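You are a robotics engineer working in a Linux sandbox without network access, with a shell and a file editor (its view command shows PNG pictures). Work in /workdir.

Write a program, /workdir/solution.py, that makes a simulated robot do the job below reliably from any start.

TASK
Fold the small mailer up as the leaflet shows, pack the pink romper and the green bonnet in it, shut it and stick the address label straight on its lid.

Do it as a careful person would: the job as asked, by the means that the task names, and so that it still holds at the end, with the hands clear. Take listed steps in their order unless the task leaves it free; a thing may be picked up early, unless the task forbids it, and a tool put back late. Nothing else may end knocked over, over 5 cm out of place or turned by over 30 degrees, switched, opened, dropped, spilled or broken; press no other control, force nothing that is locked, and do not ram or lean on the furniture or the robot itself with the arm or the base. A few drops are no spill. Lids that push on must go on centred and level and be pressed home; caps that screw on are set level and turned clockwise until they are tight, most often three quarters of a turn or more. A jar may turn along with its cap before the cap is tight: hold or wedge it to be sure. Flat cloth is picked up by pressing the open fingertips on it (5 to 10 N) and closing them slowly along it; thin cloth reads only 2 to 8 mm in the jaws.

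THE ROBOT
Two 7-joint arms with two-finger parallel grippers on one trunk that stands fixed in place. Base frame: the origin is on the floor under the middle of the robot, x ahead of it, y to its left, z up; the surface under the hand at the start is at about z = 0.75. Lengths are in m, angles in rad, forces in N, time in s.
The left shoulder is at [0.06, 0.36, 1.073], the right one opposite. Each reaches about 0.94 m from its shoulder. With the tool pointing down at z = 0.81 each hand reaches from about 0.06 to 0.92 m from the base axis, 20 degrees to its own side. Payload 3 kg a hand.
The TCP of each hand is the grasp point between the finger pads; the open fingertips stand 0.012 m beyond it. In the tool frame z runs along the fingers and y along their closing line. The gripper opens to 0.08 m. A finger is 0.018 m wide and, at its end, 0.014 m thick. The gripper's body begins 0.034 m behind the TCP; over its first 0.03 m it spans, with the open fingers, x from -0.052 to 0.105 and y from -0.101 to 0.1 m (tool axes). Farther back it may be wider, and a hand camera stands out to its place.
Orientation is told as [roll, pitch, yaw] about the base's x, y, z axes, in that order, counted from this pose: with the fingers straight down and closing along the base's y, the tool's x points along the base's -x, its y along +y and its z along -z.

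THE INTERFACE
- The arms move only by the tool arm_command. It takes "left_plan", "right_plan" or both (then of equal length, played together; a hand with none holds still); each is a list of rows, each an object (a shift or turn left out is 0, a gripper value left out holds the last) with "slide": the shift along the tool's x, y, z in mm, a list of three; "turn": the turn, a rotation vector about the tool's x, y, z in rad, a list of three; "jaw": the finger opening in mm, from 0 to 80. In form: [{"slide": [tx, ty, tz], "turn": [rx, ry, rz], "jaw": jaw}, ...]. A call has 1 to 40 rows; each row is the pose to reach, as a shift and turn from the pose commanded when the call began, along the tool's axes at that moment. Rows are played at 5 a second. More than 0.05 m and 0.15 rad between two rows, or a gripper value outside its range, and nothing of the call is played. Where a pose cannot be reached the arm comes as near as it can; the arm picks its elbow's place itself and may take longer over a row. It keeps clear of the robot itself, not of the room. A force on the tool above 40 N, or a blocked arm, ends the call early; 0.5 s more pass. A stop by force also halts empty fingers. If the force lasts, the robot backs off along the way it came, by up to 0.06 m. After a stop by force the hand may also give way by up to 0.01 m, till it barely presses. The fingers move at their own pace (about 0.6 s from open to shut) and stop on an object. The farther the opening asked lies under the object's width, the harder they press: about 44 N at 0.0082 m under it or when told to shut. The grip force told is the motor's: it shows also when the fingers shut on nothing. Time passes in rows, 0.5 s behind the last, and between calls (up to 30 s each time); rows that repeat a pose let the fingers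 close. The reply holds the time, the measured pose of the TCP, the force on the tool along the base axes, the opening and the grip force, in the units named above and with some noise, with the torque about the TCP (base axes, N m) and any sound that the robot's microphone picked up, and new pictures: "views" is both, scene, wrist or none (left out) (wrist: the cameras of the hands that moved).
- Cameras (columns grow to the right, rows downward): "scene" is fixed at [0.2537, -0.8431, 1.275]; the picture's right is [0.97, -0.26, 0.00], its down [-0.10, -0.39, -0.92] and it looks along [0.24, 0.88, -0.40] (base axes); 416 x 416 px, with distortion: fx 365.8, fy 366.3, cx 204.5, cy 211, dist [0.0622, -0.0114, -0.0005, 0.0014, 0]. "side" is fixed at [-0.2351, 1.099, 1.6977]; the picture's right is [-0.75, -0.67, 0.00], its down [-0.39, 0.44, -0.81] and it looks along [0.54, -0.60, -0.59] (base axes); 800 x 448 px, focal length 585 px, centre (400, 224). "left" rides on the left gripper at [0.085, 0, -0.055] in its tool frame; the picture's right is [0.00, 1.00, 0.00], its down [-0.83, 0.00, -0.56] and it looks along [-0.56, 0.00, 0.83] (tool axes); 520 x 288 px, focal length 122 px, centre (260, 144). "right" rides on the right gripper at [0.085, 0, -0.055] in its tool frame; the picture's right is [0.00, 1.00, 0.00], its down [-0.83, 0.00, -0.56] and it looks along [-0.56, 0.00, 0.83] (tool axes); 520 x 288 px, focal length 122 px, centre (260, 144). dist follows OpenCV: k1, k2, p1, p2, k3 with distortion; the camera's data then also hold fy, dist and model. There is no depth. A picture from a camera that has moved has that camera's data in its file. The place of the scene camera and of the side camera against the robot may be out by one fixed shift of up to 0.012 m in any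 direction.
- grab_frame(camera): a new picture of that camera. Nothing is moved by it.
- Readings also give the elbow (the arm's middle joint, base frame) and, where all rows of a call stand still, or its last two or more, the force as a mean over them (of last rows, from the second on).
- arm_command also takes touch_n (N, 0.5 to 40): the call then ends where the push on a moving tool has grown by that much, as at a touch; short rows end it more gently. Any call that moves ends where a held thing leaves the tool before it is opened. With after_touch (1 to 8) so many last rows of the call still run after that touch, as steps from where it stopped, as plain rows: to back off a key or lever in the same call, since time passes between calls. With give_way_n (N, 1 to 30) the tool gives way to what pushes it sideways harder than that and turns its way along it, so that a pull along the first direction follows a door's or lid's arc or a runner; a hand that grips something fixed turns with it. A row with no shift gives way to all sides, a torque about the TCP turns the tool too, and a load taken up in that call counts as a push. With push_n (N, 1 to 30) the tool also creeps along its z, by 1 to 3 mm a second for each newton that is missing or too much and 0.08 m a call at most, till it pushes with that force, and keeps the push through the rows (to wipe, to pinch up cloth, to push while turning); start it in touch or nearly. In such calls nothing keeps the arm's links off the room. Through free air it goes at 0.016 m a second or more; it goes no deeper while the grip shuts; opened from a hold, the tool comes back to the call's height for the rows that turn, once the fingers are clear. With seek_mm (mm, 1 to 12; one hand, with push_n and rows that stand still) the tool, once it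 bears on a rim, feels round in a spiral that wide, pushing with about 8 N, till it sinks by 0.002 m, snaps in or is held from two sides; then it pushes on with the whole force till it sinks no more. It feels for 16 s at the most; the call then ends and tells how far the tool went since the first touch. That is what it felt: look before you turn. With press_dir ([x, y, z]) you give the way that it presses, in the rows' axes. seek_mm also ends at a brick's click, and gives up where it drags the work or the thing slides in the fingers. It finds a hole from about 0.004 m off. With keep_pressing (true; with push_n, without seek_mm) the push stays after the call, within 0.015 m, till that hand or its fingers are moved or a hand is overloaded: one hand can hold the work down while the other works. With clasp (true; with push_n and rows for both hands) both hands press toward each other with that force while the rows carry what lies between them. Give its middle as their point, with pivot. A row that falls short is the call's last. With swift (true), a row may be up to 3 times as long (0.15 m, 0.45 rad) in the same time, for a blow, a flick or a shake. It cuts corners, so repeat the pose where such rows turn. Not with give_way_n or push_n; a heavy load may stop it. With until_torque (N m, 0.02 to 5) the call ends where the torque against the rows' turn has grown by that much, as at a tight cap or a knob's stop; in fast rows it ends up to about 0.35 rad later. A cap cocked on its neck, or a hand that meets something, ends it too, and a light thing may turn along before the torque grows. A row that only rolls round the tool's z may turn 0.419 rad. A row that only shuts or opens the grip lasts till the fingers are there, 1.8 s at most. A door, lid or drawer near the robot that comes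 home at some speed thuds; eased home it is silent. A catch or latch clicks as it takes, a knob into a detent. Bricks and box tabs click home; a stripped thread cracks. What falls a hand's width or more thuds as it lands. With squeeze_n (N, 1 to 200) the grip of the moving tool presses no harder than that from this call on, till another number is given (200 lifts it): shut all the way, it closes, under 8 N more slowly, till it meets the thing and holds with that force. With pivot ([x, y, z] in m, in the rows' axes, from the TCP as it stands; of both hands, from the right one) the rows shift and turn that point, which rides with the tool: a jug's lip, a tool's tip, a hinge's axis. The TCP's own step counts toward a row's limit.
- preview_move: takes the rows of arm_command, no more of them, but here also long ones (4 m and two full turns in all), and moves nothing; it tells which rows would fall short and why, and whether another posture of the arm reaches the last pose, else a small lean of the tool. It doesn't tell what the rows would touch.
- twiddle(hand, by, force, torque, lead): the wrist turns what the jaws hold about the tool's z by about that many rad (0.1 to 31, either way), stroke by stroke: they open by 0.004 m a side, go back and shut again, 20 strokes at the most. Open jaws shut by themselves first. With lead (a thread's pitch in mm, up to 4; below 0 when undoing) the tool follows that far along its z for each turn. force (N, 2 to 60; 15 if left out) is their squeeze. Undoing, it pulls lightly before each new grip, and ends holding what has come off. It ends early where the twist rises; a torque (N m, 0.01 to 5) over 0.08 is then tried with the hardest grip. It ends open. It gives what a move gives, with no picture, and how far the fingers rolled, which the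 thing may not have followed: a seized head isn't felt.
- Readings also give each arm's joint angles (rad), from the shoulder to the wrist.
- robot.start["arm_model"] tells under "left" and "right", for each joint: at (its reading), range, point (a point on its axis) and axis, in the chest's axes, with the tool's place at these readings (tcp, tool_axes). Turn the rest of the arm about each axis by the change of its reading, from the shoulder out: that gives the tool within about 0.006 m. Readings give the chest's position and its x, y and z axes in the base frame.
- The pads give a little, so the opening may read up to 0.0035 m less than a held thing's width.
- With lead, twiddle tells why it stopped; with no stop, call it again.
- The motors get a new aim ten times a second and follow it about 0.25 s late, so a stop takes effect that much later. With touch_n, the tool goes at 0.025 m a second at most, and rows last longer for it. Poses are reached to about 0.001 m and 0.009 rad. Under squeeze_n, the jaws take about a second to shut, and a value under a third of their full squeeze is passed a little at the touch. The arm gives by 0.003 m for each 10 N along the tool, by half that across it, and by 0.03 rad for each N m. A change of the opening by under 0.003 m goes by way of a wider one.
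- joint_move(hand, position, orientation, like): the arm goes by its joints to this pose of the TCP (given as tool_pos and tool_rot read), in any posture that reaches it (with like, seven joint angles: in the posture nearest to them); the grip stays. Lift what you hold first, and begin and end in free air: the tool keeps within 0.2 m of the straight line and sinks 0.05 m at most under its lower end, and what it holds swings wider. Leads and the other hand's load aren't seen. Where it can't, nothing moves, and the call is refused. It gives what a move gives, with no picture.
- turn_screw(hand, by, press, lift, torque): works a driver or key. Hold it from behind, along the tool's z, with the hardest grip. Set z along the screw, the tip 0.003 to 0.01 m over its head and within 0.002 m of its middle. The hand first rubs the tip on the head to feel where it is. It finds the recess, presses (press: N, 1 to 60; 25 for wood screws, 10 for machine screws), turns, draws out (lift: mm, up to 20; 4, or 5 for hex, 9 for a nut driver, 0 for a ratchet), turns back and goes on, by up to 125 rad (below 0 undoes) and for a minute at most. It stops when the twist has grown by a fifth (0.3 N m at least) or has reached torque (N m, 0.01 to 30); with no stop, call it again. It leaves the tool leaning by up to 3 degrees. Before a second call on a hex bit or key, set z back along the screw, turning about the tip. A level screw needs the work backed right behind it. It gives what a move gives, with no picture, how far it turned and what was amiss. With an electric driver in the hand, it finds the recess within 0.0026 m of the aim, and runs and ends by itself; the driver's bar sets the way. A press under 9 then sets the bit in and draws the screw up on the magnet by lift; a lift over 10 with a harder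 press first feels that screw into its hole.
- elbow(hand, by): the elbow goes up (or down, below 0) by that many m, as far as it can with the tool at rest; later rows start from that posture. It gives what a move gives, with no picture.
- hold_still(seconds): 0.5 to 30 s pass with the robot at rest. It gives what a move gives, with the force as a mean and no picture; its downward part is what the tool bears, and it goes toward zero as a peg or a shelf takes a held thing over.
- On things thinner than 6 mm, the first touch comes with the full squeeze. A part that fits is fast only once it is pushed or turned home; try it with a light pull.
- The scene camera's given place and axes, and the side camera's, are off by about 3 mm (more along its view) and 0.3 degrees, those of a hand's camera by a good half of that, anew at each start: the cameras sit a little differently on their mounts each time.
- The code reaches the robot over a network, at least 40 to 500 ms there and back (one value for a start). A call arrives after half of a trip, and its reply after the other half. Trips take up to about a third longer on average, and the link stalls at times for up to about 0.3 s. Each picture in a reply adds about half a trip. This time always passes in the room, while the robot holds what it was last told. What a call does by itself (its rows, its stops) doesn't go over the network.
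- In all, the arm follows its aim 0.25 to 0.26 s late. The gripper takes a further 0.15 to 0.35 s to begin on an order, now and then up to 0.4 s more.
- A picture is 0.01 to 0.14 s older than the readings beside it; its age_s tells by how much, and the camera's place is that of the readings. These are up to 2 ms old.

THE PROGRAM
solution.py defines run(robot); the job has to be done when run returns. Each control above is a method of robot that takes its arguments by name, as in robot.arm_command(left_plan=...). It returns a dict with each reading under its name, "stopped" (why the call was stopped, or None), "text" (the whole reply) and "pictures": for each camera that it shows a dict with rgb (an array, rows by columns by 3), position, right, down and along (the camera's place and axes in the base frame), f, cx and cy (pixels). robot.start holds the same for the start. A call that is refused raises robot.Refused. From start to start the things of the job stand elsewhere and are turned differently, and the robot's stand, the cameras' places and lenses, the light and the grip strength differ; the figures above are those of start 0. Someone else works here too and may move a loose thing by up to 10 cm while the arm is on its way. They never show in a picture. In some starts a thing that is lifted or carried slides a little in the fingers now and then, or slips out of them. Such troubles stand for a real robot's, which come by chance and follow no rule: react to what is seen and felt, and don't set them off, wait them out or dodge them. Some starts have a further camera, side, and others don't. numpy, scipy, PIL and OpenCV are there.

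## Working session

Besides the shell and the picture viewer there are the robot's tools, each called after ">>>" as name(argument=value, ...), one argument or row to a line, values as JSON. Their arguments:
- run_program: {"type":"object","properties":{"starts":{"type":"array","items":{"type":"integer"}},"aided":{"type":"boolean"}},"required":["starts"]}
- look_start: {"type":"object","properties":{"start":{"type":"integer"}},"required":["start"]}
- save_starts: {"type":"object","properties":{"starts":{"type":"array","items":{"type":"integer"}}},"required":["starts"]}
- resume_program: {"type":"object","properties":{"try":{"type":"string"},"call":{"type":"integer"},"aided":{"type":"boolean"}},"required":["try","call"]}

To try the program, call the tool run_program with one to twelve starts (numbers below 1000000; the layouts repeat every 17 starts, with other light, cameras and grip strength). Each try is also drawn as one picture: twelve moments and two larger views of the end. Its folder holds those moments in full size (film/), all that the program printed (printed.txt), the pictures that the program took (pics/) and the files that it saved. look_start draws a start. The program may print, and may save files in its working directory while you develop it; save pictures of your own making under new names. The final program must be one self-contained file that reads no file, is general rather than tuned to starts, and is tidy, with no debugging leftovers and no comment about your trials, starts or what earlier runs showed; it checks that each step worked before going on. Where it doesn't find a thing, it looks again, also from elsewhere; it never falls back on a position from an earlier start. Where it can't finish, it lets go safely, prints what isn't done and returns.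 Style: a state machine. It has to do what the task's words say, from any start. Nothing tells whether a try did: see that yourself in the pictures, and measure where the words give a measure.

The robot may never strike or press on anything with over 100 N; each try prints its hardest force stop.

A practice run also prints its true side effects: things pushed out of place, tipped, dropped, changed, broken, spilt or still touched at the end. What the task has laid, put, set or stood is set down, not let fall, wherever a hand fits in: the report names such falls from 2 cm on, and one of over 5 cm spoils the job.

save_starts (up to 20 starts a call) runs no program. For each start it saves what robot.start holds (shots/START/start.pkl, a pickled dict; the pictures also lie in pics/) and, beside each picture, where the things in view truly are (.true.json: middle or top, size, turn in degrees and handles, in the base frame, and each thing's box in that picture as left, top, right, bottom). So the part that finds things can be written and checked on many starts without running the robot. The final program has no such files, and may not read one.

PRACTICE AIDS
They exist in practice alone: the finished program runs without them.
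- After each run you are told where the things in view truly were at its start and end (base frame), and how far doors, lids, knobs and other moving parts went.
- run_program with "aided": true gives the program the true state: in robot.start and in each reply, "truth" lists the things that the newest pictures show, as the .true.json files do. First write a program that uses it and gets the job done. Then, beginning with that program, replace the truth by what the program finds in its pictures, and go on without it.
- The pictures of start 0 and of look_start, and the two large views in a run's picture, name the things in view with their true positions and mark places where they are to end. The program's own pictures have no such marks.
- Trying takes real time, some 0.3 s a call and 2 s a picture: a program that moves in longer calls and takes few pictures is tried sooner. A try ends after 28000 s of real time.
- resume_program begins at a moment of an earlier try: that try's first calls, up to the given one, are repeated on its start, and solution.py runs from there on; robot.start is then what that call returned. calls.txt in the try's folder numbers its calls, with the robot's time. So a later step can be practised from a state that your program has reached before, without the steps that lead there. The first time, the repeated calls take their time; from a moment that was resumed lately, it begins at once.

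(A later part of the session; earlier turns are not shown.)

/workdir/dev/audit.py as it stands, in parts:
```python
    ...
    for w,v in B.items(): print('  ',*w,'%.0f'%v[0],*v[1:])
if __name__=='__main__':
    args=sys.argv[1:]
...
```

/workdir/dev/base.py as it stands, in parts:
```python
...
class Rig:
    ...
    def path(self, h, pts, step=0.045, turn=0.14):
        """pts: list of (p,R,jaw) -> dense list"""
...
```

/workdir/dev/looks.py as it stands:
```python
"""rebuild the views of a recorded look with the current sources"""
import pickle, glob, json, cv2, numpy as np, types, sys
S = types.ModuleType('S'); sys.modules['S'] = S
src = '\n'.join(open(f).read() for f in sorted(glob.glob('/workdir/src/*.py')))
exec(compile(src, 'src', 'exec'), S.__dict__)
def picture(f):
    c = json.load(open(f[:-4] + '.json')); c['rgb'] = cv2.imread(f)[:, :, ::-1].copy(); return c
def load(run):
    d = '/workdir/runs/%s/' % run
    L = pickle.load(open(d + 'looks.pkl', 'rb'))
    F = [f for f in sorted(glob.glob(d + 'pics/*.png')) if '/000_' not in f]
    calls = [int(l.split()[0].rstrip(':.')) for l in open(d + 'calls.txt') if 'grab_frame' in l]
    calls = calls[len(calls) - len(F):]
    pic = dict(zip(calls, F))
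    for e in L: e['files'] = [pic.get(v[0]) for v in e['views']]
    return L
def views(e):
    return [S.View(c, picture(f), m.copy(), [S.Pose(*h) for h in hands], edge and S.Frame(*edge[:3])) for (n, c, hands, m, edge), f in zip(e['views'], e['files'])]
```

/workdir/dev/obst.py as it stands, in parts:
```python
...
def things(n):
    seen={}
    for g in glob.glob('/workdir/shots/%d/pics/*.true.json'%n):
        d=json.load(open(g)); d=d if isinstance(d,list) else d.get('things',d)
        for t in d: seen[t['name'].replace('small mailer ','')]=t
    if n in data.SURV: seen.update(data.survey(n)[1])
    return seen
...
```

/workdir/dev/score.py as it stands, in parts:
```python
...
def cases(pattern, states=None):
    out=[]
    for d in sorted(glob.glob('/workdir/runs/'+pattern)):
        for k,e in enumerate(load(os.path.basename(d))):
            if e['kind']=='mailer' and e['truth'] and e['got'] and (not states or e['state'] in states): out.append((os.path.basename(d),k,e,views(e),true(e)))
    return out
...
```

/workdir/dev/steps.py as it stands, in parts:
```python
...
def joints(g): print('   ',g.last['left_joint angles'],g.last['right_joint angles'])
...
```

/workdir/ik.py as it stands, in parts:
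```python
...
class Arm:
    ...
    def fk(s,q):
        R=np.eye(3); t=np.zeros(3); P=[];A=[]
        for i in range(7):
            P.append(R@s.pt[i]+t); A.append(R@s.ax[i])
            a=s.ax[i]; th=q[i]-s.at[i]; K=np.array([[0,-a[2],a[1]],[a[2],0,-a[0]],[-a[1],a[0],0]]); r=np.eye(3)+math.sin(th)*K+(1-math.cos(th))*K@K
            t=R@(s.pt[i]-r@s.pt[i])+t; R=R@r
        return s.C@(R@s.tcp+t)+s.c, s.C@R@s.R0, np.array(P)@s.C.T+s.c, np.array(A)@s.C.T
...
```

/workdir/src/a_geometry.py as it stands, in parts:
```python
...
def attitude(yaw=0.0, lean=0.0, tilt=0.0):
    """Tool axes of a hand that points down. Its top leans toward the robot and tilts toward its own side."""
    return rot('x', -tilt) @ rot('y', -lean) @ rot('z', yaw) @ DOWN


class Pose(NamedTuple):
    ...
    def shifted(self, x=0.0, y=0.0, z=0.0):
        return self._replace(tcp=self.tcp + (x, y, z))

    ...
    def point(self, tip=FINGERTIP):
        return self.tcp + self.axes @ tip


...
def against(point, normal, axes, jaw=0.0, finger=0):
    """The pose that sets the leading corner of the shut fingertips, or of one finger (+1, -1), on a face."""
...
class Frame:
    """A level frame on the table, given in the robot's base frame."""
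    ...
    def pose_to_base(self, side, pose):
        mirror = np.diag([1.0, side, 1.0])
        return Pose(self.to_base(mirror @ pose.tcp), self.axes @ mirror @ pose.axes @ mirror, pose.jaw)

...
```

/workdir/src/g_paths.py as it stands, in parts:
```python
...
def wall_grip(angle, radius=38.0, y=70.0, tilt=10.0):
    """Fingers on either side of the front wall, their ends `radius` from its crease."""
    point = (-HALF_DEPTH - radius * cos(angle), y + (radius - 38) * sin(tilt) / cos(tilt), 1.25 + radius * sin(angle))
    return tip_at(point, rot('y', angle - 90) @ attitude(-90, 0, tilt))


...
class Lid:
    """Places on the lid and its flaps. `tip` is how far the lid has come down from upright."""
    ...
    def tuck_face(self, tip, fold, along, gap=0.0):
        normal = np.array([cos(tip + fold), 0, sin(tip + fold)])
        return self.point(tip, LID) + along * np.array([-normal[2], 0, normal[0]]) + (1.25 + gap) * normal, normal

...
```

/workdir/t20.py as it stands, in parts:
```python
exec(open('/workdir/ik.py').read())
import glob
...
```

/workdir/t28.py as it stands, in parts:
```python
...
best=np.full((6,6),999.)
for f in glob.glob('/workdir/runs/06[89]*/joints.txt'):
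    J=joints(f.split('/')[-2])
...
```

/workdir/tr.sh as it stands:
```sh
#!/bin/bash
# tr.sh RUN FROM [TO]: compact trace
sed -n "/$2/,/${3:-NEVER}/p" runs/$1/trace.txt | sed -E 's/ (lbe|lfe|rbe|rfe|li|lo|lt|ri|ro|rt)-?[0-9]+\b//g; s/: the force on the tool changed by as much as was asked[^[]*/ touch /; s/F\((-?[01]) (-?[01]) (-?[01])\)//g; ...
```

```bash
cd /workdir && cat > dev/arm.py <<'E'
import sys,glob,re,os,numpy as np
g={}; exec(open('/workdir/ik.py').read().split('LAY=')[0],g); ARM=g['ARM']; Rot=g['Rot']
def configs(pattern='0[67]*'):
    out=[]
    for d in sorted(glob.glob('/workdir/runs/'+pattern)):
        if not os.path.exists(d+'/joints.txt'): continue
        T={l.split()[0]:l for l in open(d+'/trace.txt') if l[0].isdigit()}
        for l in open(d+'/joints.txt'):
            n=l.split()[0]; v=[eval(x) for x in re.findall(r'\[.*?\]',l)]
            t=T.get(n,''); out.append((os.path.basename(d),n,t.split()[2] if t else '', 'meet the other' in t, np.array(v[0]),np.array(v[2])))
    return out
def parts(side,q):
    p,R,P,A=ARM[side].fk(q); P=P*1000; p=p*1000
    t=lambda *x: p+R@np.array(x,float)
    return dict(base=(P[0],P[1]),upper=(P[1],P[3]),fore=(P[3],P[5]),wr=(P[5],P[6]),l7=(P[6],t(0,0,-105)),hand=(t(0,0,-105),t(0,0,-40)),fing=(t(0,0,-40),p),palm=(t(0,-80,-65),t(0,80,-65)),cam=(t(85,0,-55),t(85,0,-56)))
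def seg(a,b):
    s=np.linspace(0,1,21)[:,None]; A=a[0]+s*(a[1]-a[0]); d=b[1]-b[0]; u=np.clip((A-b[0])@d/max(d@d,1e-9),0,1)[:,None]
    return np.linalg.norm(A-b[0]-u*d,axis=1).min()
def dists(ql,qr):
    L,R=parts(1,ql),parts(-1,qr); return {(a,b):seg(L[a],R[b]) for a in L for b in R}
if __name__=='__main__':
    C=configs(); D=[dists(c[4],c[5]) for c in C]; K=list(D[0])
    M=np.array([[d[k] for k in K] for d in D]); hit=np.array([c[3] for c in C])
    sym=lambda k:(k[1],k[0])
    low={k:min(M[~hit,i].min(),M[~hit,K.index(sym(k))].min()) for i,k in enumerate(K)}
    print(len(C),hit.sum())
    for c,d in zip(C,D):
        if c[3]: print(c[0],c[1],c[2],' '.join('%s/%s %.0f(%+.0f)'%(*k,d[k],d[k]-low[k]) for k in sorted(K,key=lambda k:d[k]-low[k])[:4]))
E
python3 dev/arm.py; python3 - <<'E'
import sys; sys.path.insert(0,'/workdir/dev'); from arm import *
p,R,P,A=ARM[1].fk(ARM[1].q0); print(np.round(P*1000), p, ARM[1].rng)
E
```

```text
4094 22
067_start9 327 shut:1420 base/base 720(+0) wr/wr 156(+4) l7/wr 156(+4) wr/l7 158(+6)
069_start0 76 raise_back:1173 base/base 720(+0) fore/fing 208(+13) fore/palm 158(+14) fore/hand 216(+35)
069_start10 87 raise_back:1173 base/base 720(+0) fore/fing 209(+14) fore/palm 160(+16) fore/hand 218(+37)
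069_start3 349 rub_label:1517 cam/cam 166(-8) fore/palm 136(-8) wr/palm 94(-4) palm/fing 85(-2)
070_start17 103 fold_ears:1306 base/base 720(+0) fore/palm 151(+7) fore/fing 231(+35) fore/wr 222(+39)
070_start17 127 fold_ears:1306 base/base 720(+0) fore/palm 156(+12) fore/fing 235(+40) fore/wr 223(+40)
070_start17 128 clear_hands:1677 base/base 720(+0) fore/palm 157(+13) fore/fing 236(+41) fore/wr 224(+41)
070_start17 160 fold_ears:1316 fore/fore 185(-12) wr/fore 180(-3) base/base 720(+0) fore/wr 185(+2)
070_start18 261 crease_flaps:1481 base/base 720(+0) palm/fore 149(+5) fing/fore 212(+16) wr/fore 204(+22)
070_start18 262 clear_hands:1677 base/base 720(+0) palm/fore 148(+4) fing/fore 210(+15) wr/fore 203(+20)
070_start20 298 crease_flaps:1481 base/base 720(+0) palm/fore 151(+7) fing/fore 209(+14) cam/fore 169(+21)
070_start20 299 clear_hands:1677 base/base 720(+0) palm/fore 151(+7) fing/fore 209(+14) cam/fore 169(+21)
070_start20 322 crease_flaps:1481 base/base 720(+0) palm/fore 151(+8) fing/fore 208(+13) cam/fore 168(+20)
070_start20 323 clear_hands:1677 base/base 720(+0) palm/fore 152(+8) fing/fore 209(+14) cam/fore 168(+21)
070_start20 346 crease_flaps:1481 base/base 720(+0) palm/fore 151(+7) fing/fore 207(+12) cam/fore 166(+18)
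070_start20 347 clear_hands:1677 base/base 720(+0) palm/fore 153(+9) fing/fore 209(+14) cam/fore 168(+20)
070_start21 266 crease_flaps:1481 base/base 720(+0) palm/fore 149(+5) fing/fore 209(+13) wr/fore 204(+22)
070_start21 267 clear_hands:1677 base/base 720(+0) palm/fore 149(+5) fing/fore 209(+13) wr/fore 204(+22)
070_start27 103 fold_ears:1306 base/base 720(+0) fore/palm 150(+6) fore/fing 230(+34) fore/wr 219(+36)
070_start27 104 clear_hands:1677 base/base 720(+0) fore/palm 151(+7) fore/fing 230(+35) fore/wr 220(+38)
070_start29 268 crease_flaps:1481 base/base 720(+0) palm/fore 149(+5) fing/fore 210(+15) wr/fore 203(+20)
070_start29 269 clear_hands:1677 base/base 720(+0) palm/fore 149(+5) fing/fore 210(+15) wr/fore 203(+20)
[[  60.  360. 1073.]
 [  60.  360. 1073.]
 [  17.  366. 1386.]
 [  96.  346. 1397.]
 [ 444.  265. 1233.]
 [ 444.  265. 1233.]
 [ 529.  245. 1126.]] [0.52958994 0.24481962 1.02624447] [[-2.86234  2.86234]
 [-1.72788  1.72788]
 [-2.86234  2.86234]
 [ 0.10472  3.03687]
 [-2.86234  2.86234]
 [-0.57596  3.12414]
 [-3.64774  2.07694]]
```

```bash
cd /workdir && cat > /tmp/fit.py <<'E'
import sys; sys.path.insert(0,'/workdir/dev'); from arm import *
import itertools
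C=configs(); hit=np.array([c[3] for c in C])
F=[[ARM[s].fk(q) for s,q in ((1,c[4]),(-1,c[5]))] for c in C]
keep=[i for i,f in enumerate(F) if hit[i] or min(np.linalg.norm(f[0][0]-f[1][2][5]),np.linalg.norm(f[1][0]-f[0][2][5]))<0.3]
print(len(keep))
def d(i,h,z,x,off):
    out=[]
    for a,b in ((0,1),(1,0)):
        p,R,_,_=F[i][a]; _,_,P,A=F[i][b]; P=P*1000; p=p*1000
        start=P[3] if not off else P[4]-A[4]*np.sign(A[4]@(P[4]-P[3]))*384
        out.append(seg((p+R@(x,-h,z),p+R@(x,h,z)),(start,P[5])))
    return min(out)
H=[i for i in keep if hit[i] and C[i][2].split(':')[0] not in('shut','rub_label','clear_hands') and C[i][1]!='160']; N=[i for i in keep if not hit[i]]
res=[]
for h,z,x,off in itertools.product((40,60,80,100),(-50,-65,-85),(0,20,40),(0,1)):
    v=np.array([d(i,h,z,x,off) for i in H]); res.append((v.std(),h,z,x,off,v.mean()))
for r in sorted(res)[:6]: 
    n=np.array([d(i,*r[1:5]) for i in N]); print(np.round(r,1),np.sort(n)[:5].round(), C[N[n.argmin()]][:3])
E
python3 /tmp/fit.py
```

```text
839
[  2.9  80.  -50.    0.    0.  153.6] [148. 148. 148. 151. 152.] ('070_start29', '270', 'let_go_wall:1065')
[  2.9  80.  -50.    0.    1.  153.6] [148. 148. 148. 151. 152.] ('070_start29', '270', 'let_go_wall:1065')
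[  3.2 100.  -65.    0.    1.  139.1] [134. 134. 135. 137. 138.] ('070_start18', '263', 'let_go_wall:1065')
[  3.2 100.  -50.    0.    0.  140.9] [137. 138. 138. 138. 138.] ('069_start7', '76', 'raise_back:1173')
[  3.3 100.  -50.    0.    1.  140.9] [137. 138. 138. 138. 138.] ('069_start7', '76', 'raise_back:1173')
[  3.5  80.  -65.    0.    1.  152.1] [144. 145. 145. 148. 150.] ('069_start3', '259', 'crease_flaps:1367')
```

```bash
cd /workdir && cat >> dev/arm.py <<'E'
def margin(ql,qr):
    """>0: free of the robot's own arm-arm check (mm)"""
    F=[ARM[1].fk(ql),ARM[-1].fk(qr)]; out=[]
    for a,b in ((0,1),(1,0)):
        p,R,_,_=F[a]; P=F[b][2]*1000; p=p*1000
        out.append((seg((p+R@(0,-80,-50),p+R@(0,80,-50)),(P[3],P[5]))-154,'LR'[a]+'palm'))
    A,B=F[0][2]*1000,F[1][2]*1000
    out.append((seg((A[3],A[5]),(B[3],B[5]))-185,'fore'))
    return min(out)
def report(pattern,lim=18,jl=0.12):
    import collections
    by=collections.defaultdict(list); J=collections.defaultdict(list)
    for c in configs(pattern):
        m=margin(c[4],c[5])
        if m[0]<lim: by[c[2]].append('%s:%.0f%s'%(c[0].split('start')[1],m[0],m[1][0]))
        for s,q in ((1,c[4]),(-1,c[5])):
            g=ARM[s].margin(q)
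            if g.min()<jl: J[c[2]].append('%s:%s%d:%.2f'%(c[0].split('start')[1],'L' if s>0 else 'R',g.argmin()+1,g.min()))
    for k,v in by.items(): print('ARM',k,' '.join(v))
    for k,v in J.items(): print('JOINT',k,' '.join(v[:12]))
E
python3 -c "
import sys; sys.path.insert(0,'dev'); import arm; arm.report('070*')"
```

```text
ARM raise_back:1241 17:13R 24:10R 27:12R 30:14R
ARM raise_back:1243 17:16R 24:13R 27:16R 30:17R
ARM raise_back:1244 17:16R 24:13R 27:16R 30:17R
ARM fold_ears:1306 17:1R 17:8R 27:1R
ARM clear_hands:1677 17:2R 17:9R 18:-2L 20:-1L 20:-1L 20:0L 21:-3L 27:2R 29:-1L
ARM let_go_wall:1065 17:3R 17:9R 18:-6L 20:-2L 20:-2L 20:-0L 21:-3L 27:3R 29:-6L
ARM fold_ears:1315 17:11f
ARM fold_ears:1316 17:-0f
ARM crease_back:1170 18:11L 22:11L 33:14L
ARM crease_flaps:1481 18:-1L 18:11L 20:-1L 20:-1L 20:-2L 21:-3L 21:8L 27:9L 29:-1L 29:8L 30:5L 33:2L
JOINT slide_blank:1141 17:L4:0.10 27:L4:0.11
JOINT raise_front:1205 17:R4:0.04 21:L4:0.00 24:R4:0.00 27:R4:0.04 29:L4:0.00
JOINT raise_front:1206 17:R4:0.04 21:L4:0.00 24:R4:0.00 27:R4:0.05 29:L4:0.00
JOINT raise_front:1207 17:R4:0.04 21:L4:0.00 24:R4:0.00 27:R4:0.05 29:L4:0.00
JOINT park:1040 17:R4:0.04 24:R4:0.00 27:R4:0.05
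JOINT push_in:1218 17:R7:0.05 21:L7:0.09 24:R7:0.07 27:R7:0.05 29:L7:0.07
JOINT fold_ears:1315 17:R6:0.04 20:L6:0.04
JOINT fold_ears:1316 17:R6:0.10 20:L6:-0.00
JOINT clear_hands:1677 17:R6:0.00 17:R6:0.00 20:L6:-0.00 20:L6:-0.00
JOINT let_go_wall:1065 17:R6:0.00 20:L6:-0.00
JOINT let_go_wall:1066 17:R6:0.00 20:L6:-0.00
JOINT crease_back:1160 18:L7:0.02 22:L7:0.02 33:L7:0.07
JOINT crease_back:1162 18:L7:0.02 22:L7:0.02 33:L7:0.07
JOINT crease_back:1163 18:L7:0.02 22:L7:0.02 33:L7:0.07
JOINT touch_front_edge:1146 18:L7:-0.01 22:L7:0.08 33:L7:0.03
JOINT raise_front:1204 20:L1:0.11 21:L4:0.09 24:R4:0.08 29:L4:0.08
JOINT fold_ears:1317 20:L6:-0.01
JOINT fold_ears:1318 20:L6:0.01
JOINT raise_flap:1331 20:L6:0.00
JOINT crease_back:1168 21:L4:0.11 24:R4:0.11 29:L4:0.11
JOINT crease_back:1171 21:L4:0.09 24:R4:0.08 29:L4:0.08
JOINT crease_back:1172 21:L4:0.09 24:R4:0.08 29:L4:0.08
JOINT crease_back:1173 21:L4:0.09 24:R4:0.08 29:L4:0.08
JOINT fold_ears:1312 27:R6:0.05
JOINT fold_ears:1313 27:R6:0.05
JOINT pick_label:1588 27:R4:0.10
JOINT pick_label:1589 27:R4:0.10
JOINT pick_label:1590 27:R4:0.06
JOINT pick_label:1591 27:R4:0.00
JOINT lay_label:1619 27:R4:0.00
```

View /workdir/runs/070_start20/film.png

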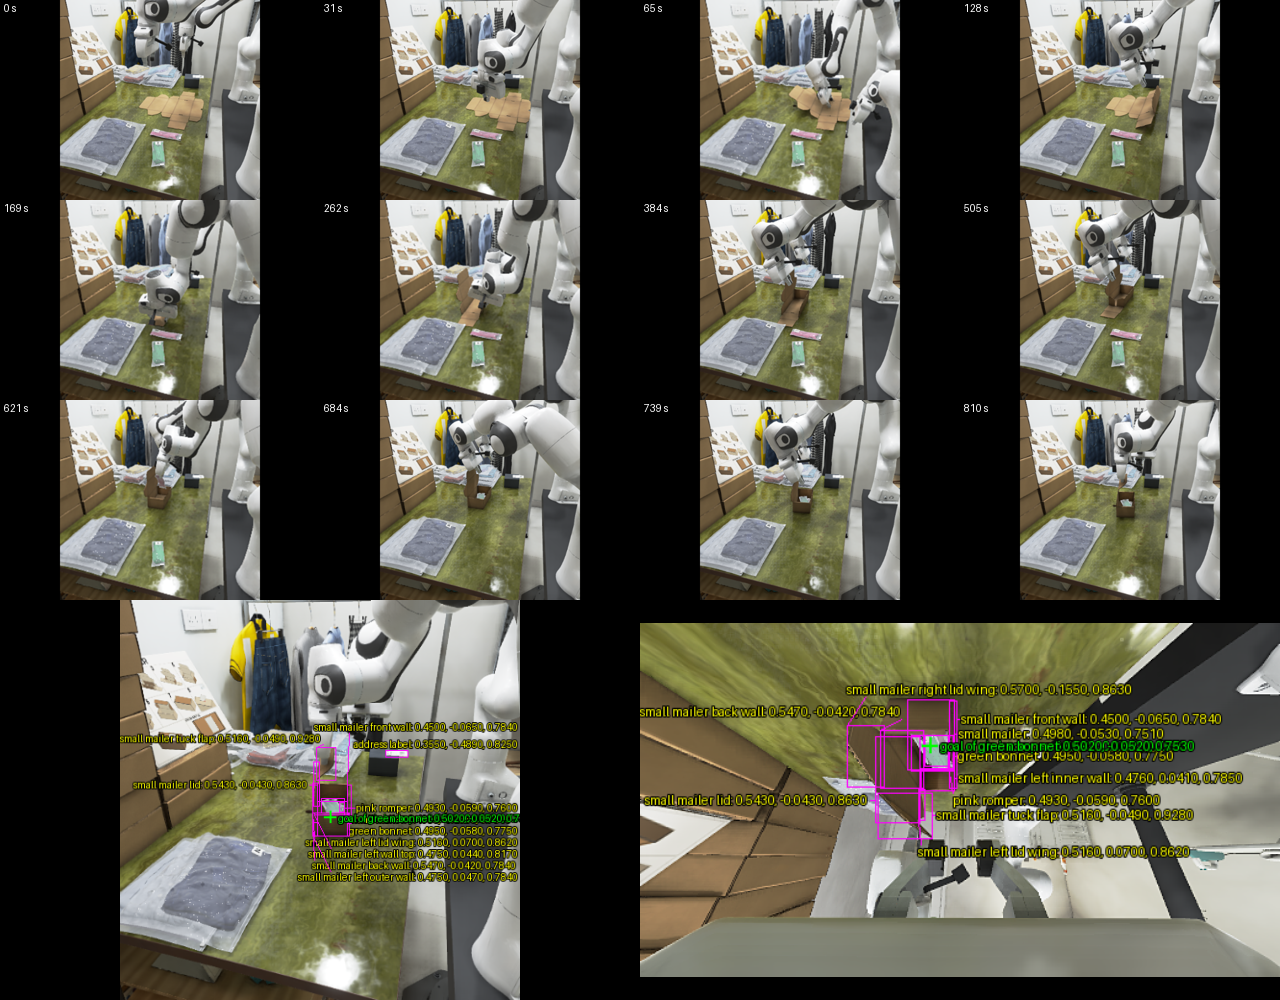

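```bash
cd /workdir && tail -7 runs/070_start20/trace.txt | sed -E 's/ \[.*//' | cut -c1-220; python3 - <<'E'
import sys; sys.path.insert(0,'/workdir/dev'); import obst
for n in (3,0):
    O=obst.things(n)
    for k,t in O.items():
        if 'mailer' not in k: print(n,k,t['centre'],t.get('size'),t.get('yaw'))
E
```

```text
345 t800 crease_flaps:1480  L(85.8 28.5 205.6)F(0 1 -0)w0.0 r(-49.3 -65.2 49.8)F(-1 0 5)w2.9 
346 t803 crease_flaps:1481  L(21.9 29.4 183.1)F(1 1 3)w0.0 r(-49.6 -65.2 49.7)F(-2 0 6)w3.0 | left hand out of reach, approached as far as the arm can: row 12 (row 12: the arm would meet the other arm; short by 0.004 m a
!! TROUBLE a hand could not reach its place
347 t804 clear_hands:1677  L(22.0 29.5 185.5)F(3 -1 1)w0.0 r(-49.9 -65.3 49.7)F(-3 -1 6)w3.0 | left hand out of reach, approached as far as the arm can: row 1 (row 1: the arm would meet the other arm; short by 0.011 m an
348 t806 let_go_wall:1065  l(21.4 29.1 185.8)F(-0 -0 3)w0.0 R(-50.5 -65.0 48.9)F(-1 1 -0)w21.9 
349 t808 let_go_wall:1066  l(21.6 29.3 185.7)F(1 0 2)w0.0 R(-68.5 -137.4 149.0)F(0 -1 -0)w21.9 
350 t810 clear_hands:1677  l(21.6 29.3 185.6)F(0 0 2)w0.0 R(-69.7 -160.7 229.1)F(0 -0 -0)w21.9 
3 pink romper [0.43, 0.205, 0.758] [0.148, 0.053, 0.017] 0.0Traceback (most recent call last):
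  File "<stdin>", line 5, in <module>
KeyError: 'centre'
```

```bash
cd /workdir && python3 - <<'E'
import sys; sys.path.insert(0,'/workdir/dev'); import obst
for n in (0,):
    O=obst.things(n)
    for k,t in O.items():
        if 'mailer' not in k: print(n,k,t.get('centre',t.get('top')),t.get('size'),t.get('yaw'))
E
sed -n 30,80p dev/audit.py | cut -c1-260
```

```text
0 pink romper [0.355, 0.414, 0.758] [0.148, 0.053, 0.017] -3.0
0 inside [0.345, 0.101, 0.753] [0.162, 0.07] -88.0
0 green bonnet [0.319, 0.537, 0.759] [0.148, 0.053, 0.018] 48.0
0 address label [0.291, -0.298, 0.825] [0.06, 0.08, 0.0] -80.0
0 bagged navy top [0.617, 0.527, 0.782] [0.335, 0.246, 0.054] -88.0
0 tuck flap [0.577, 0.109, 0.751] None None
0 front flap [0.873, 0.166, 0.793] None None
0 right lid wing [0.505, -0.01, 0.751] None None
0 lid [0.501, 0.106, 0.751] None None
0 bagged checked shirt [0.672, 0.541, 0.763] [0.326, 0.251, 0.026] -89.0
0 left inner wall [0.333, 0.307, 0.751] None None
0 right back ear [0.424, -0.018, 0.751] None None
0 left wall top [0.335, 0.272, 0.751] None None
0 left lid wing [0.496, 0.222, 0.751] None None
0 left back ear [0.416, 0.224, 0.751] None None
0 back wall [0.422, 0.103, 0.751] None None
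0 label feeder [0.334, -0.291, 0.787] [0.12, 0.118, 0.075] -80.0
0 right inner wall [0.348, -0.106, 0.751] None None
0 left outer wall [0.336, 0.236, 0.751] None None
0 right wall top [0.347, -0.071, 0.751] None None
0 bagged grey top [0.579, -0.341, 0.783] [0.31, 0.218, 0.037] -91.0
0 right outer wall [0.346, -0.036, 0.751] None None
0 left front ear [0.257, 0.219, 0.751] None None
0 right front ear [0.266, -0.023, 0.751] None None
            row={}
            for h in P:
                p,A=P[h]
                if h+'_plan' in kw:
                    r=kw[h+'_plan'][k]; W[h]=r.get('jaw',W[h]); p,A=p+A@r['slide']/1000,A@Rot.from_rotvec(r['turn']).as_matrix()
                row[h]=(p*1000,A,W[h])
            log.append((w,row))
        return ac(**kw)
    def joint_move(**kw):
        w=where(); P=dict(R.p); r=jm(**kw)
        for s in np.linspace(0,1,12):
            log.append((w,{h:(1000*(P[h][0]*(1-s)+R.p[h][0]*s),P[h][1]@Rot.from_rotvec(s*Rot.from_matrix(P[h][1].T@R.p[h][1]).as_rotvec()).as_matrix(),R.w[h]) for h in P}))
        return r
    R.arm_command,R.joint_move=arm_command,joint_move
    S.run(R); return S,log
_c={}
def pts(pose,side=1):
    j=round(pose[2]/4)*4,side
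    if j not in _c:
        d=hand_pts(*j); _c[j]=(np.vstack([q[::2] for q in d.values()]),np.concatenate([[k]*len(q[::2]) for k,q in d.items()]))
    return _c[j][0]@pose[1].T+pose[0],_c[j][1]
def audit(n,hands=True,lim=22):
    S,log=record(n); O=obst.obstacles(n); H={}; B={}; last=None
    for (w,box),row in log:
        key=tuple(np.round(np.r_[row['left'][0],row['right'][0],row['left'][1][0],row['right'][1][0]],1))
        if key==last: continue
        last=key; P={h:pts(row[h],1 if h=='left' else -1) for h in row}
        if hands and np.linalg.norm(row['left'][0]-row['right'][0])<420:
            d,i=cKDTree(P['right'][0]).query(P['left'][0],distance_upper_bound=lim)
            if np.isfinite(d).any():
                k=d.argmin()
                if d[k]<H.get(w,(99,))[0]: H[w]=(d[k],P['left'][1][k],P['right'][1][i[k]])
        for h in P:
            for name,t in O.items():
                if ('pack' in w and name in('pink romper','green bonnet')) or ('label' in w and 'feeder' in name) or (name in('pink romper','green bonnet') and re.search('crease_[fr]|shut|label',w)): continue
                c=np.array([*t['centre'][:2],np.mean(t['foot_top_z'])])*1000; half=np.array([*t['size'][:2],np.ptp(t['foot_top_z'])])*500
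                if np.linalg.norm(row[h][0]-c)>520: continue
                d=np.linalg.norm(np.maximum(0,abs((P[h][0]-c)@S.rot('z',t.get('yaw',0)))-half),axis=1); k=d.argmin()
                if d[k]<min(lim-7,B.get((w,name),(99,))[0]): B[w,name]=(d[k],h[0],P[h][1][k])
    for w,v in H.items(): print('  hands',w,'%.0f'%v[0],*v[1:])
    for w,v in B.items(): print('  ',*w,'%.0f'%v[0],*v[1:])
if __name__=='__main__':
    args=sys.argv[1:]
    for i,n in enumerate(args): print('layout',n); audit(int(n),hands=i==0)
```

```bash
cd /workdir && cat > /tmp/tk.py <<'E'
import sys; sys.path.insert(0,'/workdir/dev'); from arm import *
from looks import S
C=[c for c in configs('070*') if c[2]=='crease_flaps:1481']
seen=set()
for c in C:
    if c[0] in seen: continue
    seen.add(c[0]); p,R,P,_=ARM[-1].fk(c[5]); P=P*1000; tip=p*1000+R@(0,0,12); box=S.Frame(tip[0]+51,tip[1]+65,0)
    out=[]
    for yaw,lean,tilt,y in ((0,0,0,30),(0,0,10,30),(0,0,15,30),(0,0,10,40),(0,-10,10,30),(-30,0,0,30),(30,0,0,30),(-90,0,0,30),(-90,0,10,30)):
        m=[]
        for fold in range(0,122,10):
            h=box.pose_to_base(1,S.against(*S.Lid(86).tuck_face(13,fold-3,46),S.attitude(yaw,lean,tilt)).shifted(y=y))
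            m.append(seg((h.point((0,-80,-50)),h.point((0,80,-50))),(P[3],P[5]))-154)
        out.append(min(m))
    print(c[0],'%.0f %.0f'%(box.x,box.y),np.round(out), 'wrist',np.round(P[5]-box.origin))
E
python3 /tmp/tk.py; sed -n 1,30p dev/pc.py | cut -c1-240
```

```text
070_start18 562 -59 [-13. -18. -17. -12. -12. -34.  23.  19.  25.] wrist [-116. -136.  267.]
070_start20 557 -139 [-18. -23. -22. -17. -18. -38.  17.  15.  21.] wrist [-111. -133.  269.]
070_start21 554 -87 [-16. -21. -20. -15. -15. -37.  20.  16.  22.] wrist [-115. -133.  267.]
070_start27 540 43 [ -8. -13. -11.  -6.  -6. -30.  28.  23.  28.] wrist [-123. -139.  263.]
070_start29 556 -80 [-15. -20. -19. -14. -14. -35.  21.  18.  24.] wrist [-115. -134.  268.]
070_start30 551 -31 [-13. -17. -16. -11. -12. -33.  23.  21.  27.] wrist [-116. -138.  266.]
070_start33 560 -57 [-14. -19. -17. -12. -13. -34.  22.  19.  25.] wrist [-115. -136.  267.]
import sys; sys.path.insert(0,'/workdir/dev')
import audit, numpy as np
from looks import S
poly_d=audit.g['poly_d']
def pan(pose,jaw,folds,lim=20,only=None,side=1):
    M=S.Mailer(0,0,0,folds); out={}
    for n,q in audit.hand_pts(jaw,side).items():
        W=q@pose.axes.T+pose.tcp+(0,0,750)
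        for pn,(R,t) in M.panel_places().items():
            if only and not any(o in pn for o in only): continue
            L=(W-t)@R; dz=np.maximum(0,abs(L[:,2]-1.25)-1.25); m=dz<lim
            if m.any():
                d=np.hypot(poly_d(L[m,:2],S.PANELS[pn][3]),dz[m]).min()
                if d<lim: out[n+'/'+pn]=d
    return ' '.join('%s:%.0f'%(k.replace(' ','_'),d) for k,d in sorted(out.items(),key=lambda p:p[1]))
def mir(p): return S.BASE.pose_to_base(-1,p).shifted(z=-750)
BOX=dict(front=88,back=87,**{'%s %s'%(s,k):v for s in('left','right') for k,v in(('outer',90),('top',88),('inner',92),('front ear',90),('back ear',90))})
def hh(l,jl,r,jr):
    A,B=audit.pts((l.tcp,l.axes,jl)),audit.pts((r.tcp,r.axes,jr),-1); d,i=audit.cKDTree(B[0]).query(A[0]); k=d.argmin(); return '%.0f %s %s'%(d[k],A[1][k],B[1][i[k]])
```

```bash
cd /workdir && python3 build.py fall=0 recover=1 && cat > /tmp/tk2.py <<'E'
import sys; sys.path.insert(0,'/workdir/dev'); from pc import *
r=mir(S.wall_grip(88,50,57,35))
for yaw,tilt,y in ((0,0,30),(-90,5,30)):
    print(yaw,tilt)
    for fold in (0,30,60,90,105,121):
        p=S.against(*S.Lid(87).tuck_face(0,fold,46),S.attitude(yaw,0,tilt)).shifted(y=y)
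        lid=np.interp(fold,(0,30),(0,12)); t=np.interp(fold,(0,30,121),(0,15,116))
        print('  ',fold,np.round(p.point()),hh(p,0,r,2.6),'|',pan(p,0,{**BOX,'lid':lid,'tuck':t},lim=25))
E
python3 /tmp/tk2.py; W=150 ./tr.sh 070_start30 "== crease_flaps" "crease_wing" | grep -v lfa
```

```text
0 0
   0 [ 62.  30. 206.] 79 palm pilot | tip+/tuck:0 tip-/tuck:0 fin+/tuck:4 fin-/tuck:4
   30 [ 39.  30. 200.] 75 palm pilot | tip+/tuck:9 tip-/tuck:9 fin+/tuck:15 fin-/tuck:15
   60 [ 21.  30. 184.] 63 palm l6 | tip+/tuck:7 tip-/tuck:7 fin+/tuck:20 fin-/tuck:20
   90 [  6.  30. 161.] 51 palm l7 | tip+/tuck:1 tip-/tuck:1 fin+/tuck:18 fin-/tuck:18 tip+/lid:21 tip-/lid:21
   105 [  0.  30. 150.] 43 palm l7 | tip+/tuck:0 tip-/tuck:0 fin+/tuck:14 fin-/tuck:14
   121 [  3.  30. 137.] 37 palm blk | tip+/tuck:0 tip-/tuck:0 fin+/tuck:9 fin-/tuck:9 fin+/lid:23 fin-/lid:23 tip+/lid:24 tip-/lid:24
-90 5
   0 [ 68.  30. 206.] 130 blk pilot | tip-/tuck:0 fin-/tuck:3 tip+/tuck:7 fin+/tuck:8
   30 [ 45.  29. 200.] 124 tip- blk | tip-/tuck:9 fin-/tuck:15 tip+/tuck:23
   60 [ 28.  28. 184.] 106 tip- blk | tip-/tuck:7 tip+/tuck:15 fin-/tuck:21 tip+/lid:25
   90 [  6.  27. 162.] 86 tip- blk | tip+/tuck:1 tip-/tuck:1 tip+/lid:15 fin+/tuck:18 fin-/tuck:18 fin+/lid:25
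   105 [ -7.  27. 150.] 79 tip- blk | tip+/tuck:0 tip-/tuck:3 fin+/tuck:15 fin-/tuck:19
   121 [ -3.  28. 138.] 73 blk blk | tip+/tuck:0 tip-/tuck:4 fin+/tuck:10 fin-/tuck:18 fin+/lid:19 palm/tuck:22 palm/lid:23 tip+/lid:25
== crease_flaps call 246 t=597 wall 1205
247 t602 park:1040 joint_move l(-25.8 236.6 258.1)w0.0  [lt91 rw-1 box(550 -31 0) y1 t0]
248 t604 park:1040 joint_move r(-33.4 -219.9 257.9)w0.0  [lo90 rw-1 box(550 -31 0) y1 t0]
   LOOK 250 0.6s err(-0.0 -0.3 0.2) mis 0.005/0.005 fr-1 ba+1 LID-2  true(550.0 -31.0 0.6) rw-1 box(550 -31 0) y1 t0
253 t610 park:1040 joint_move l(-27.1 236.3 258.3)w0.0  [lt91 rw-1 box(550 -31 0) y1 t0]
254 t614 hold_wall:1053  R(-48.4 -82.3 81.3)w26.2  [ba87 fr90 rw-1 box(550 -31 0) y1 t0]
255 t615 hold_wall:1054  R(-49.4 -64.8 50.9)w26.2  [ba87 fr90 rw-1 box(550 -31 0) y1 t0]
256 t617 hold_wall:1055  R(-49.5 -64.9 51.1)w2.8  [ba87 fr90 rw-1 box(549 -31 1) y1 t1]
257 t618 hold_wall:1056  R(-50.1 -64.2 51.3)w2.8  [ba87 fr90 rw-1 box(549 -30 2) y1 t2]
258 t619 crease_flaps:1479  R(-50.2 -64.2 51.1)F(0 2 7)w2.8
259 t622 crease_flaps:1480  L(82.8 29.3 205.3)w0.0 r(-50.0 -64.3 51.1)F(-2 -0 8)w2.8  [ba87 fr90 rw-1 box(549 -30 2) y1 t2]
260 t627 crease_flaps:1481  L(1.4 28.7 141.0)F(2 -1 5)w0.0 r(-50.9 -64.0 50.9)F(-4 -1 7)w2.8  [fr87 LID13 rw-2 tu116 box(549 -29 0) y2 t0]
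261 t629 crease_flaps:1482  L(38.7 30.4 207.2)w0.0 r(-50.0 -63.9 50.8)F(-2 1 8)w2.8  [ba86 fr88 LID1 rw-2 tu60 box(550 -30 0) y1 t0]
262 t630 crease_flaps:1483  L(59.7 108.4 280.6)w0.0 r(-49.9 -64.0 50.8)F(1 -1 7)w2.8  [ba86 fr88 LID1 rw-2 tu60 box(550 -30 1) y1 t0]
263 t635 crease_wing:1510  L(90.4 137.2 112.5)w0.0 r(-49.9 -64.3 50.8)F(-2 1 6)w2.8  [ba86 fr88 rw-2 box(550 -30 0) y1 t0]
```

```bash
cd /workdir && for s in 30 29 27; do echo S$s; W=150 ./tr.sh 070_start$s "== lay_label" "rub_label:" | sed -E 's/\[[^]]*(box\([^)]*\) y-?[0-9]+)[^]]* lab/[\1 lab/; s/lay_label://' | grep -v "park\|lfa\|==" ; done; for s in 21 33 18; do echo S$s; sed -n '/== lay_label/,$p' runs/070_start$s/trace.txt | grep "LABEL\|LOOK" | cut -c1-100; done
```

```text
S30
332 t849 1619  L(41.6 141.4 133.1)F(0 -1 -2)w0.4  [box(551 -31 0) y2 lab(527 -366 162) y5 t54]
333 t851 1620  R(-32.9 -2.5 181.3)w0.1  [box(551 -31 0) y2 lab(547 -27 168) y4 t53]
334 t853 1622  R(-29.5 -2.7 121.0)w0.1  [box(551 -31 0) y2 lab(550 -27 108) y4 t53]
   LABEL got [-0.8 -4.8  0.5] true ([0.5, -4.8, -1.0], 1.7, 53)
336 t856 1629  R(-30.9 0.8 102.1)w0.1  [box(551 -31 0) y2 lab(549 -22 91) y3 t50]
337 t858 1630  R(-30.1 11.9 111.9)w29.8  [box(551 -31 0) y2 lab(550 -22 92) y3 t48]
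338 t861 1631  R(-31.0 -4.3 83.0)w29.8  [box(551 -31 0) y2 lab(550 -41 83) y1 t26]
339 t862 1633  R(-31.9 -9.8 69.7)w29.8  [box(551 -31 0) y2 lab(550 -47 77) y-1 t1]
340 t864 1635  R(-31.4 -8.7 68.0)F(-2 -0 8)w29.9  [box(551 -30 0) y2 lab(550 -46 76) y-1 t2]
341 t867 1637  R(-30.5 -26.8 68.2)F(-0 2 7)w70.1  [box(551 -27 0) y2 lab(551 -43 66) y-1 t3]
342 t870 1639  R(-31.9 -58.0 163.8)w69.7  [box(551 -27 0) y2 lab(551 -43 66) y-1 t3]
   LOOK 346 0.5s err(-2.9 -0.6 0.3) mis 0.012/0.016 LID-0  true(551.3 -27.3 1.9) lw89 rw89 box(551 -27 0) y2 t0
   LABEL got [ -0.2 -13.4  -5. ] true ([1.9, -15.1, 66.0], -3.2, 3)
350 t880 rub_label:1651  R(-21.2 -290.6 230.2)w0.2  [box(551 -27 0) y2 lab(551 -43 66) y-1 t3]
S29
366 t951 1619  L(41.2 139.0 134.3)w0.0
367 t954 1620  R(-30.2 0.5 178.4)w0.5  [box(533 -11 0) y6 lab(533 -1 163) y13 t55]
368 t956 1622  R(-28.2 -0.4 116.2)w0.5  [box(533 -11 0) y6 lab(535 -1 101) y12 t53]
   LABEL got [ 0.6 -1.4  3. ] true ([1.4, -2.1, -1.8], 5.6, 53)
370 t959 1622  R(-29.0 0.8 114.7)w0.5  [box(533 -11 0) y6 lab(535 -1 101) y7 t54]
   LABEL got [-0.  -0.  -0.5] true ([0.7, -1.0, -1.8], 1.4, 54)
372 t961 1629  R(-29.8 0.9 101.5)w0.5  [box(533 -11 0) y6 lab(534 3 90) y8 t48]
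373 t964 1630  R(-29.4 12.1 110.5)w29.8  [box(533 -11 0) y6 lab(534 3 90) y7 t48]
374 t966 1631  R(-30.1 -5.9 81.6)w29.8  [box(533 -11 0) y6 lab(537 -19 81) y5 t26]
375 t968 1633  R(-30.1 -10.9 67.6)w29.8  [box(533 -11 0) y6 lab(538 -23 75) y6 t3]
376 t970 1635  R(-28.5 -10.1 66.4)F(-1 1 6)w29.8  [box(534 -11 0) y6 lab(539 -22 75) y6 t3]
377 t973 1637  R(-28.4 -28.3 67.7)F(-0 1 10)w69.9  [box(534 -8 0) y6 lab(540 -21 66) y6 t3]
378 t976 1639  R(-28.1 -58.7 162.6)w69.8  [box(534 -9 0) y6 lab(540 -22 66) y6 t3]
   LOOK 382 0.4s err(-1.7 1.5 0.1) mis 0.001/0.001 LID-0  true(534.0 -8.7 6.1) lw89 rw90 box(534 -9 0) y6 t0
   LABEL got [  5.4 -14.6   0. ] true ([6.0, -15.6, 66.0], -0.2, 3)
386 t987 rub_label:1651  R(-17.5 -289.1 230.3)w0.2  [box(534 -9 0) y6 lab(540 -22 66) y6 t3]
S27
363 t880 1619  L(41.9 137.7 132.9)w0.2
364 t883 1620  R(-29.8 -1.8 167.1)w0.3  [box(542 41 0) y0 lab(544 48 152) y0 t55]
365 t885 1622  R(-30.6 -1.6 105.2)w0.3  [box(542 41 0) y0 lab(543 50 92) y-1 t52]
   LABEL got [ 1.4 -2.2  0. ] true ([1.8, -3.4, 0.0], -0.8, 52)
367 t887 1629  R(-31.4 -0.6 91.2)F(-0 -1 4)w0.3  [box(542 41 0) y0 lab(543 55 84) y0 t33]
368 t889 1630  R(-32.1 10.5 99.9)w29.7  [box(542 41 0) y0 lab(542 57 83) y-1 t35]
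369 t892 1631  R(-31.5 -6.7 69.6)w29.7  [box(542 41 0) y0 lab(543 47 75) y-2 t16]
370 t894 1633  R(-31.3 -7.7 67.5)F(0 0 2)w29.7 STOP stopped in row 4 (right hand) touch [ba91 fr88 lw89 LID92 rw89 tu87 box(542 41 0) y0 t0 
371 t895 1635  R(-31.2 -6.9 66.6)F(1 -1 8)w29.8  [box(542 41 0) y0 lab(543 45 72) y-1 t3]
372 t898 1637  R(-31.5 -24.7 68.0)F(-0 3 8)w70.6  [box(542 47 0) y-1 lab(544 52 66) y-1 t3]
373 t901 1639  R(-31.8 -56.5 165.5)w70.4  [box(542 46 0) y-1 lab(544 51 66) y-1 t3]
   LOOK 377 0.5s err(-0.9 0.9 -0.1) mis 0.000/0.000 LID-0  true(542.0 46.3 -0.6) lw89 rw89 box(542 46 0) y-1 t0
   LABEL got [ 5.4 -0.6  0. ] true ([2.8, 3.8, 66.0], -0.3, 3)
381 t910 rub_label:1651  R(-19.4 -289.7 229.1)w0.0  [box(542 46 0) y-1 lab(544 51 66) y-1 t3]
S21
   LABEL got [-0.8 -1.6  2.5] true ([-0.6, -1.7, -1.3], 5.7, 53)
   LABEL got [ 0.4 -0.4  1.5] true ([1.3, -0.3, -1.8], 1.7, 53)
   LOOK 378 0.5s err(-2.1 0.3 -0.2) mis 0.000/0.000 LID+0  true(532.0 -33.3 6.7) lbe89 lfe89 li88 lo
   LABEL got [2.4 2.  0.5] true ([2.4, 1.8, 66.0], 1.5, 3)
   LOOK 404 0.6s err(-1.7 0.4 -0.6) mis 0.001/0.001 LID-0  true(532.3 -34.3 7.0) lfe89 li88 lo90 lt9
   LABEL got [2.4 2.  0.5] true ([2.6, 1.7, 66.0], 1.7, 3)
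S33
   LABEL got [ 0.4 -1.8  5. ] true ([0.6, -2.7, -1.3], 10.2, 53)
   LABEL got [-0.4  0.4  0.5] true ([0.0, -0.7, -0.9], 1.3, 53)
   LOOK 346 0.6s err(-2.4 2.2 -0.1) mis 0.004/0.005 LID-1  true(560.0 -52.0 0.6) lbe89 lfe89 li94 lo
   LABEL got [3.  3.8 2.5] true ([3.5, 2.8, 66.0], 2.6, 3)
   LOOK 372 0.4s err(-1.6 2.2 -0.3) mis 0.004/0.005 LID-1  true(561.0 -53.0 0.6) lbe89 lfe89 li94 lo
   LABEL got [3.2 4.2 2. ] true ([3.6, 2.8, 66.0], 2.8, 3)
S18
   LABEL got [-0.8 -1.2  0.5] true ([-0.8, -1.9, -1.5], 1.8, 53)
   LOOK 372 0.6s err(-2.1 0.7 0.1) mis 0.004/0.004 LID-0  true(540.3 16.0 4.2) lbe89 lfe89 li92 lo90
   LABEL got [ 3.8 -1.   0. ] true ([3.7, -0.9, 66.0], -0.2, 3)
   LOOK 398 0.4s err(-1.2 0.8 0.0) mis 0.004/0.004 LID-0  true(540.7 15.3 4.1) lfe89 li92 lo90 lt88 
   LABEL got [ 3.8 -0.6  0. ] true ([3.4, -1.3, 66.0], -0.2, 3)
```

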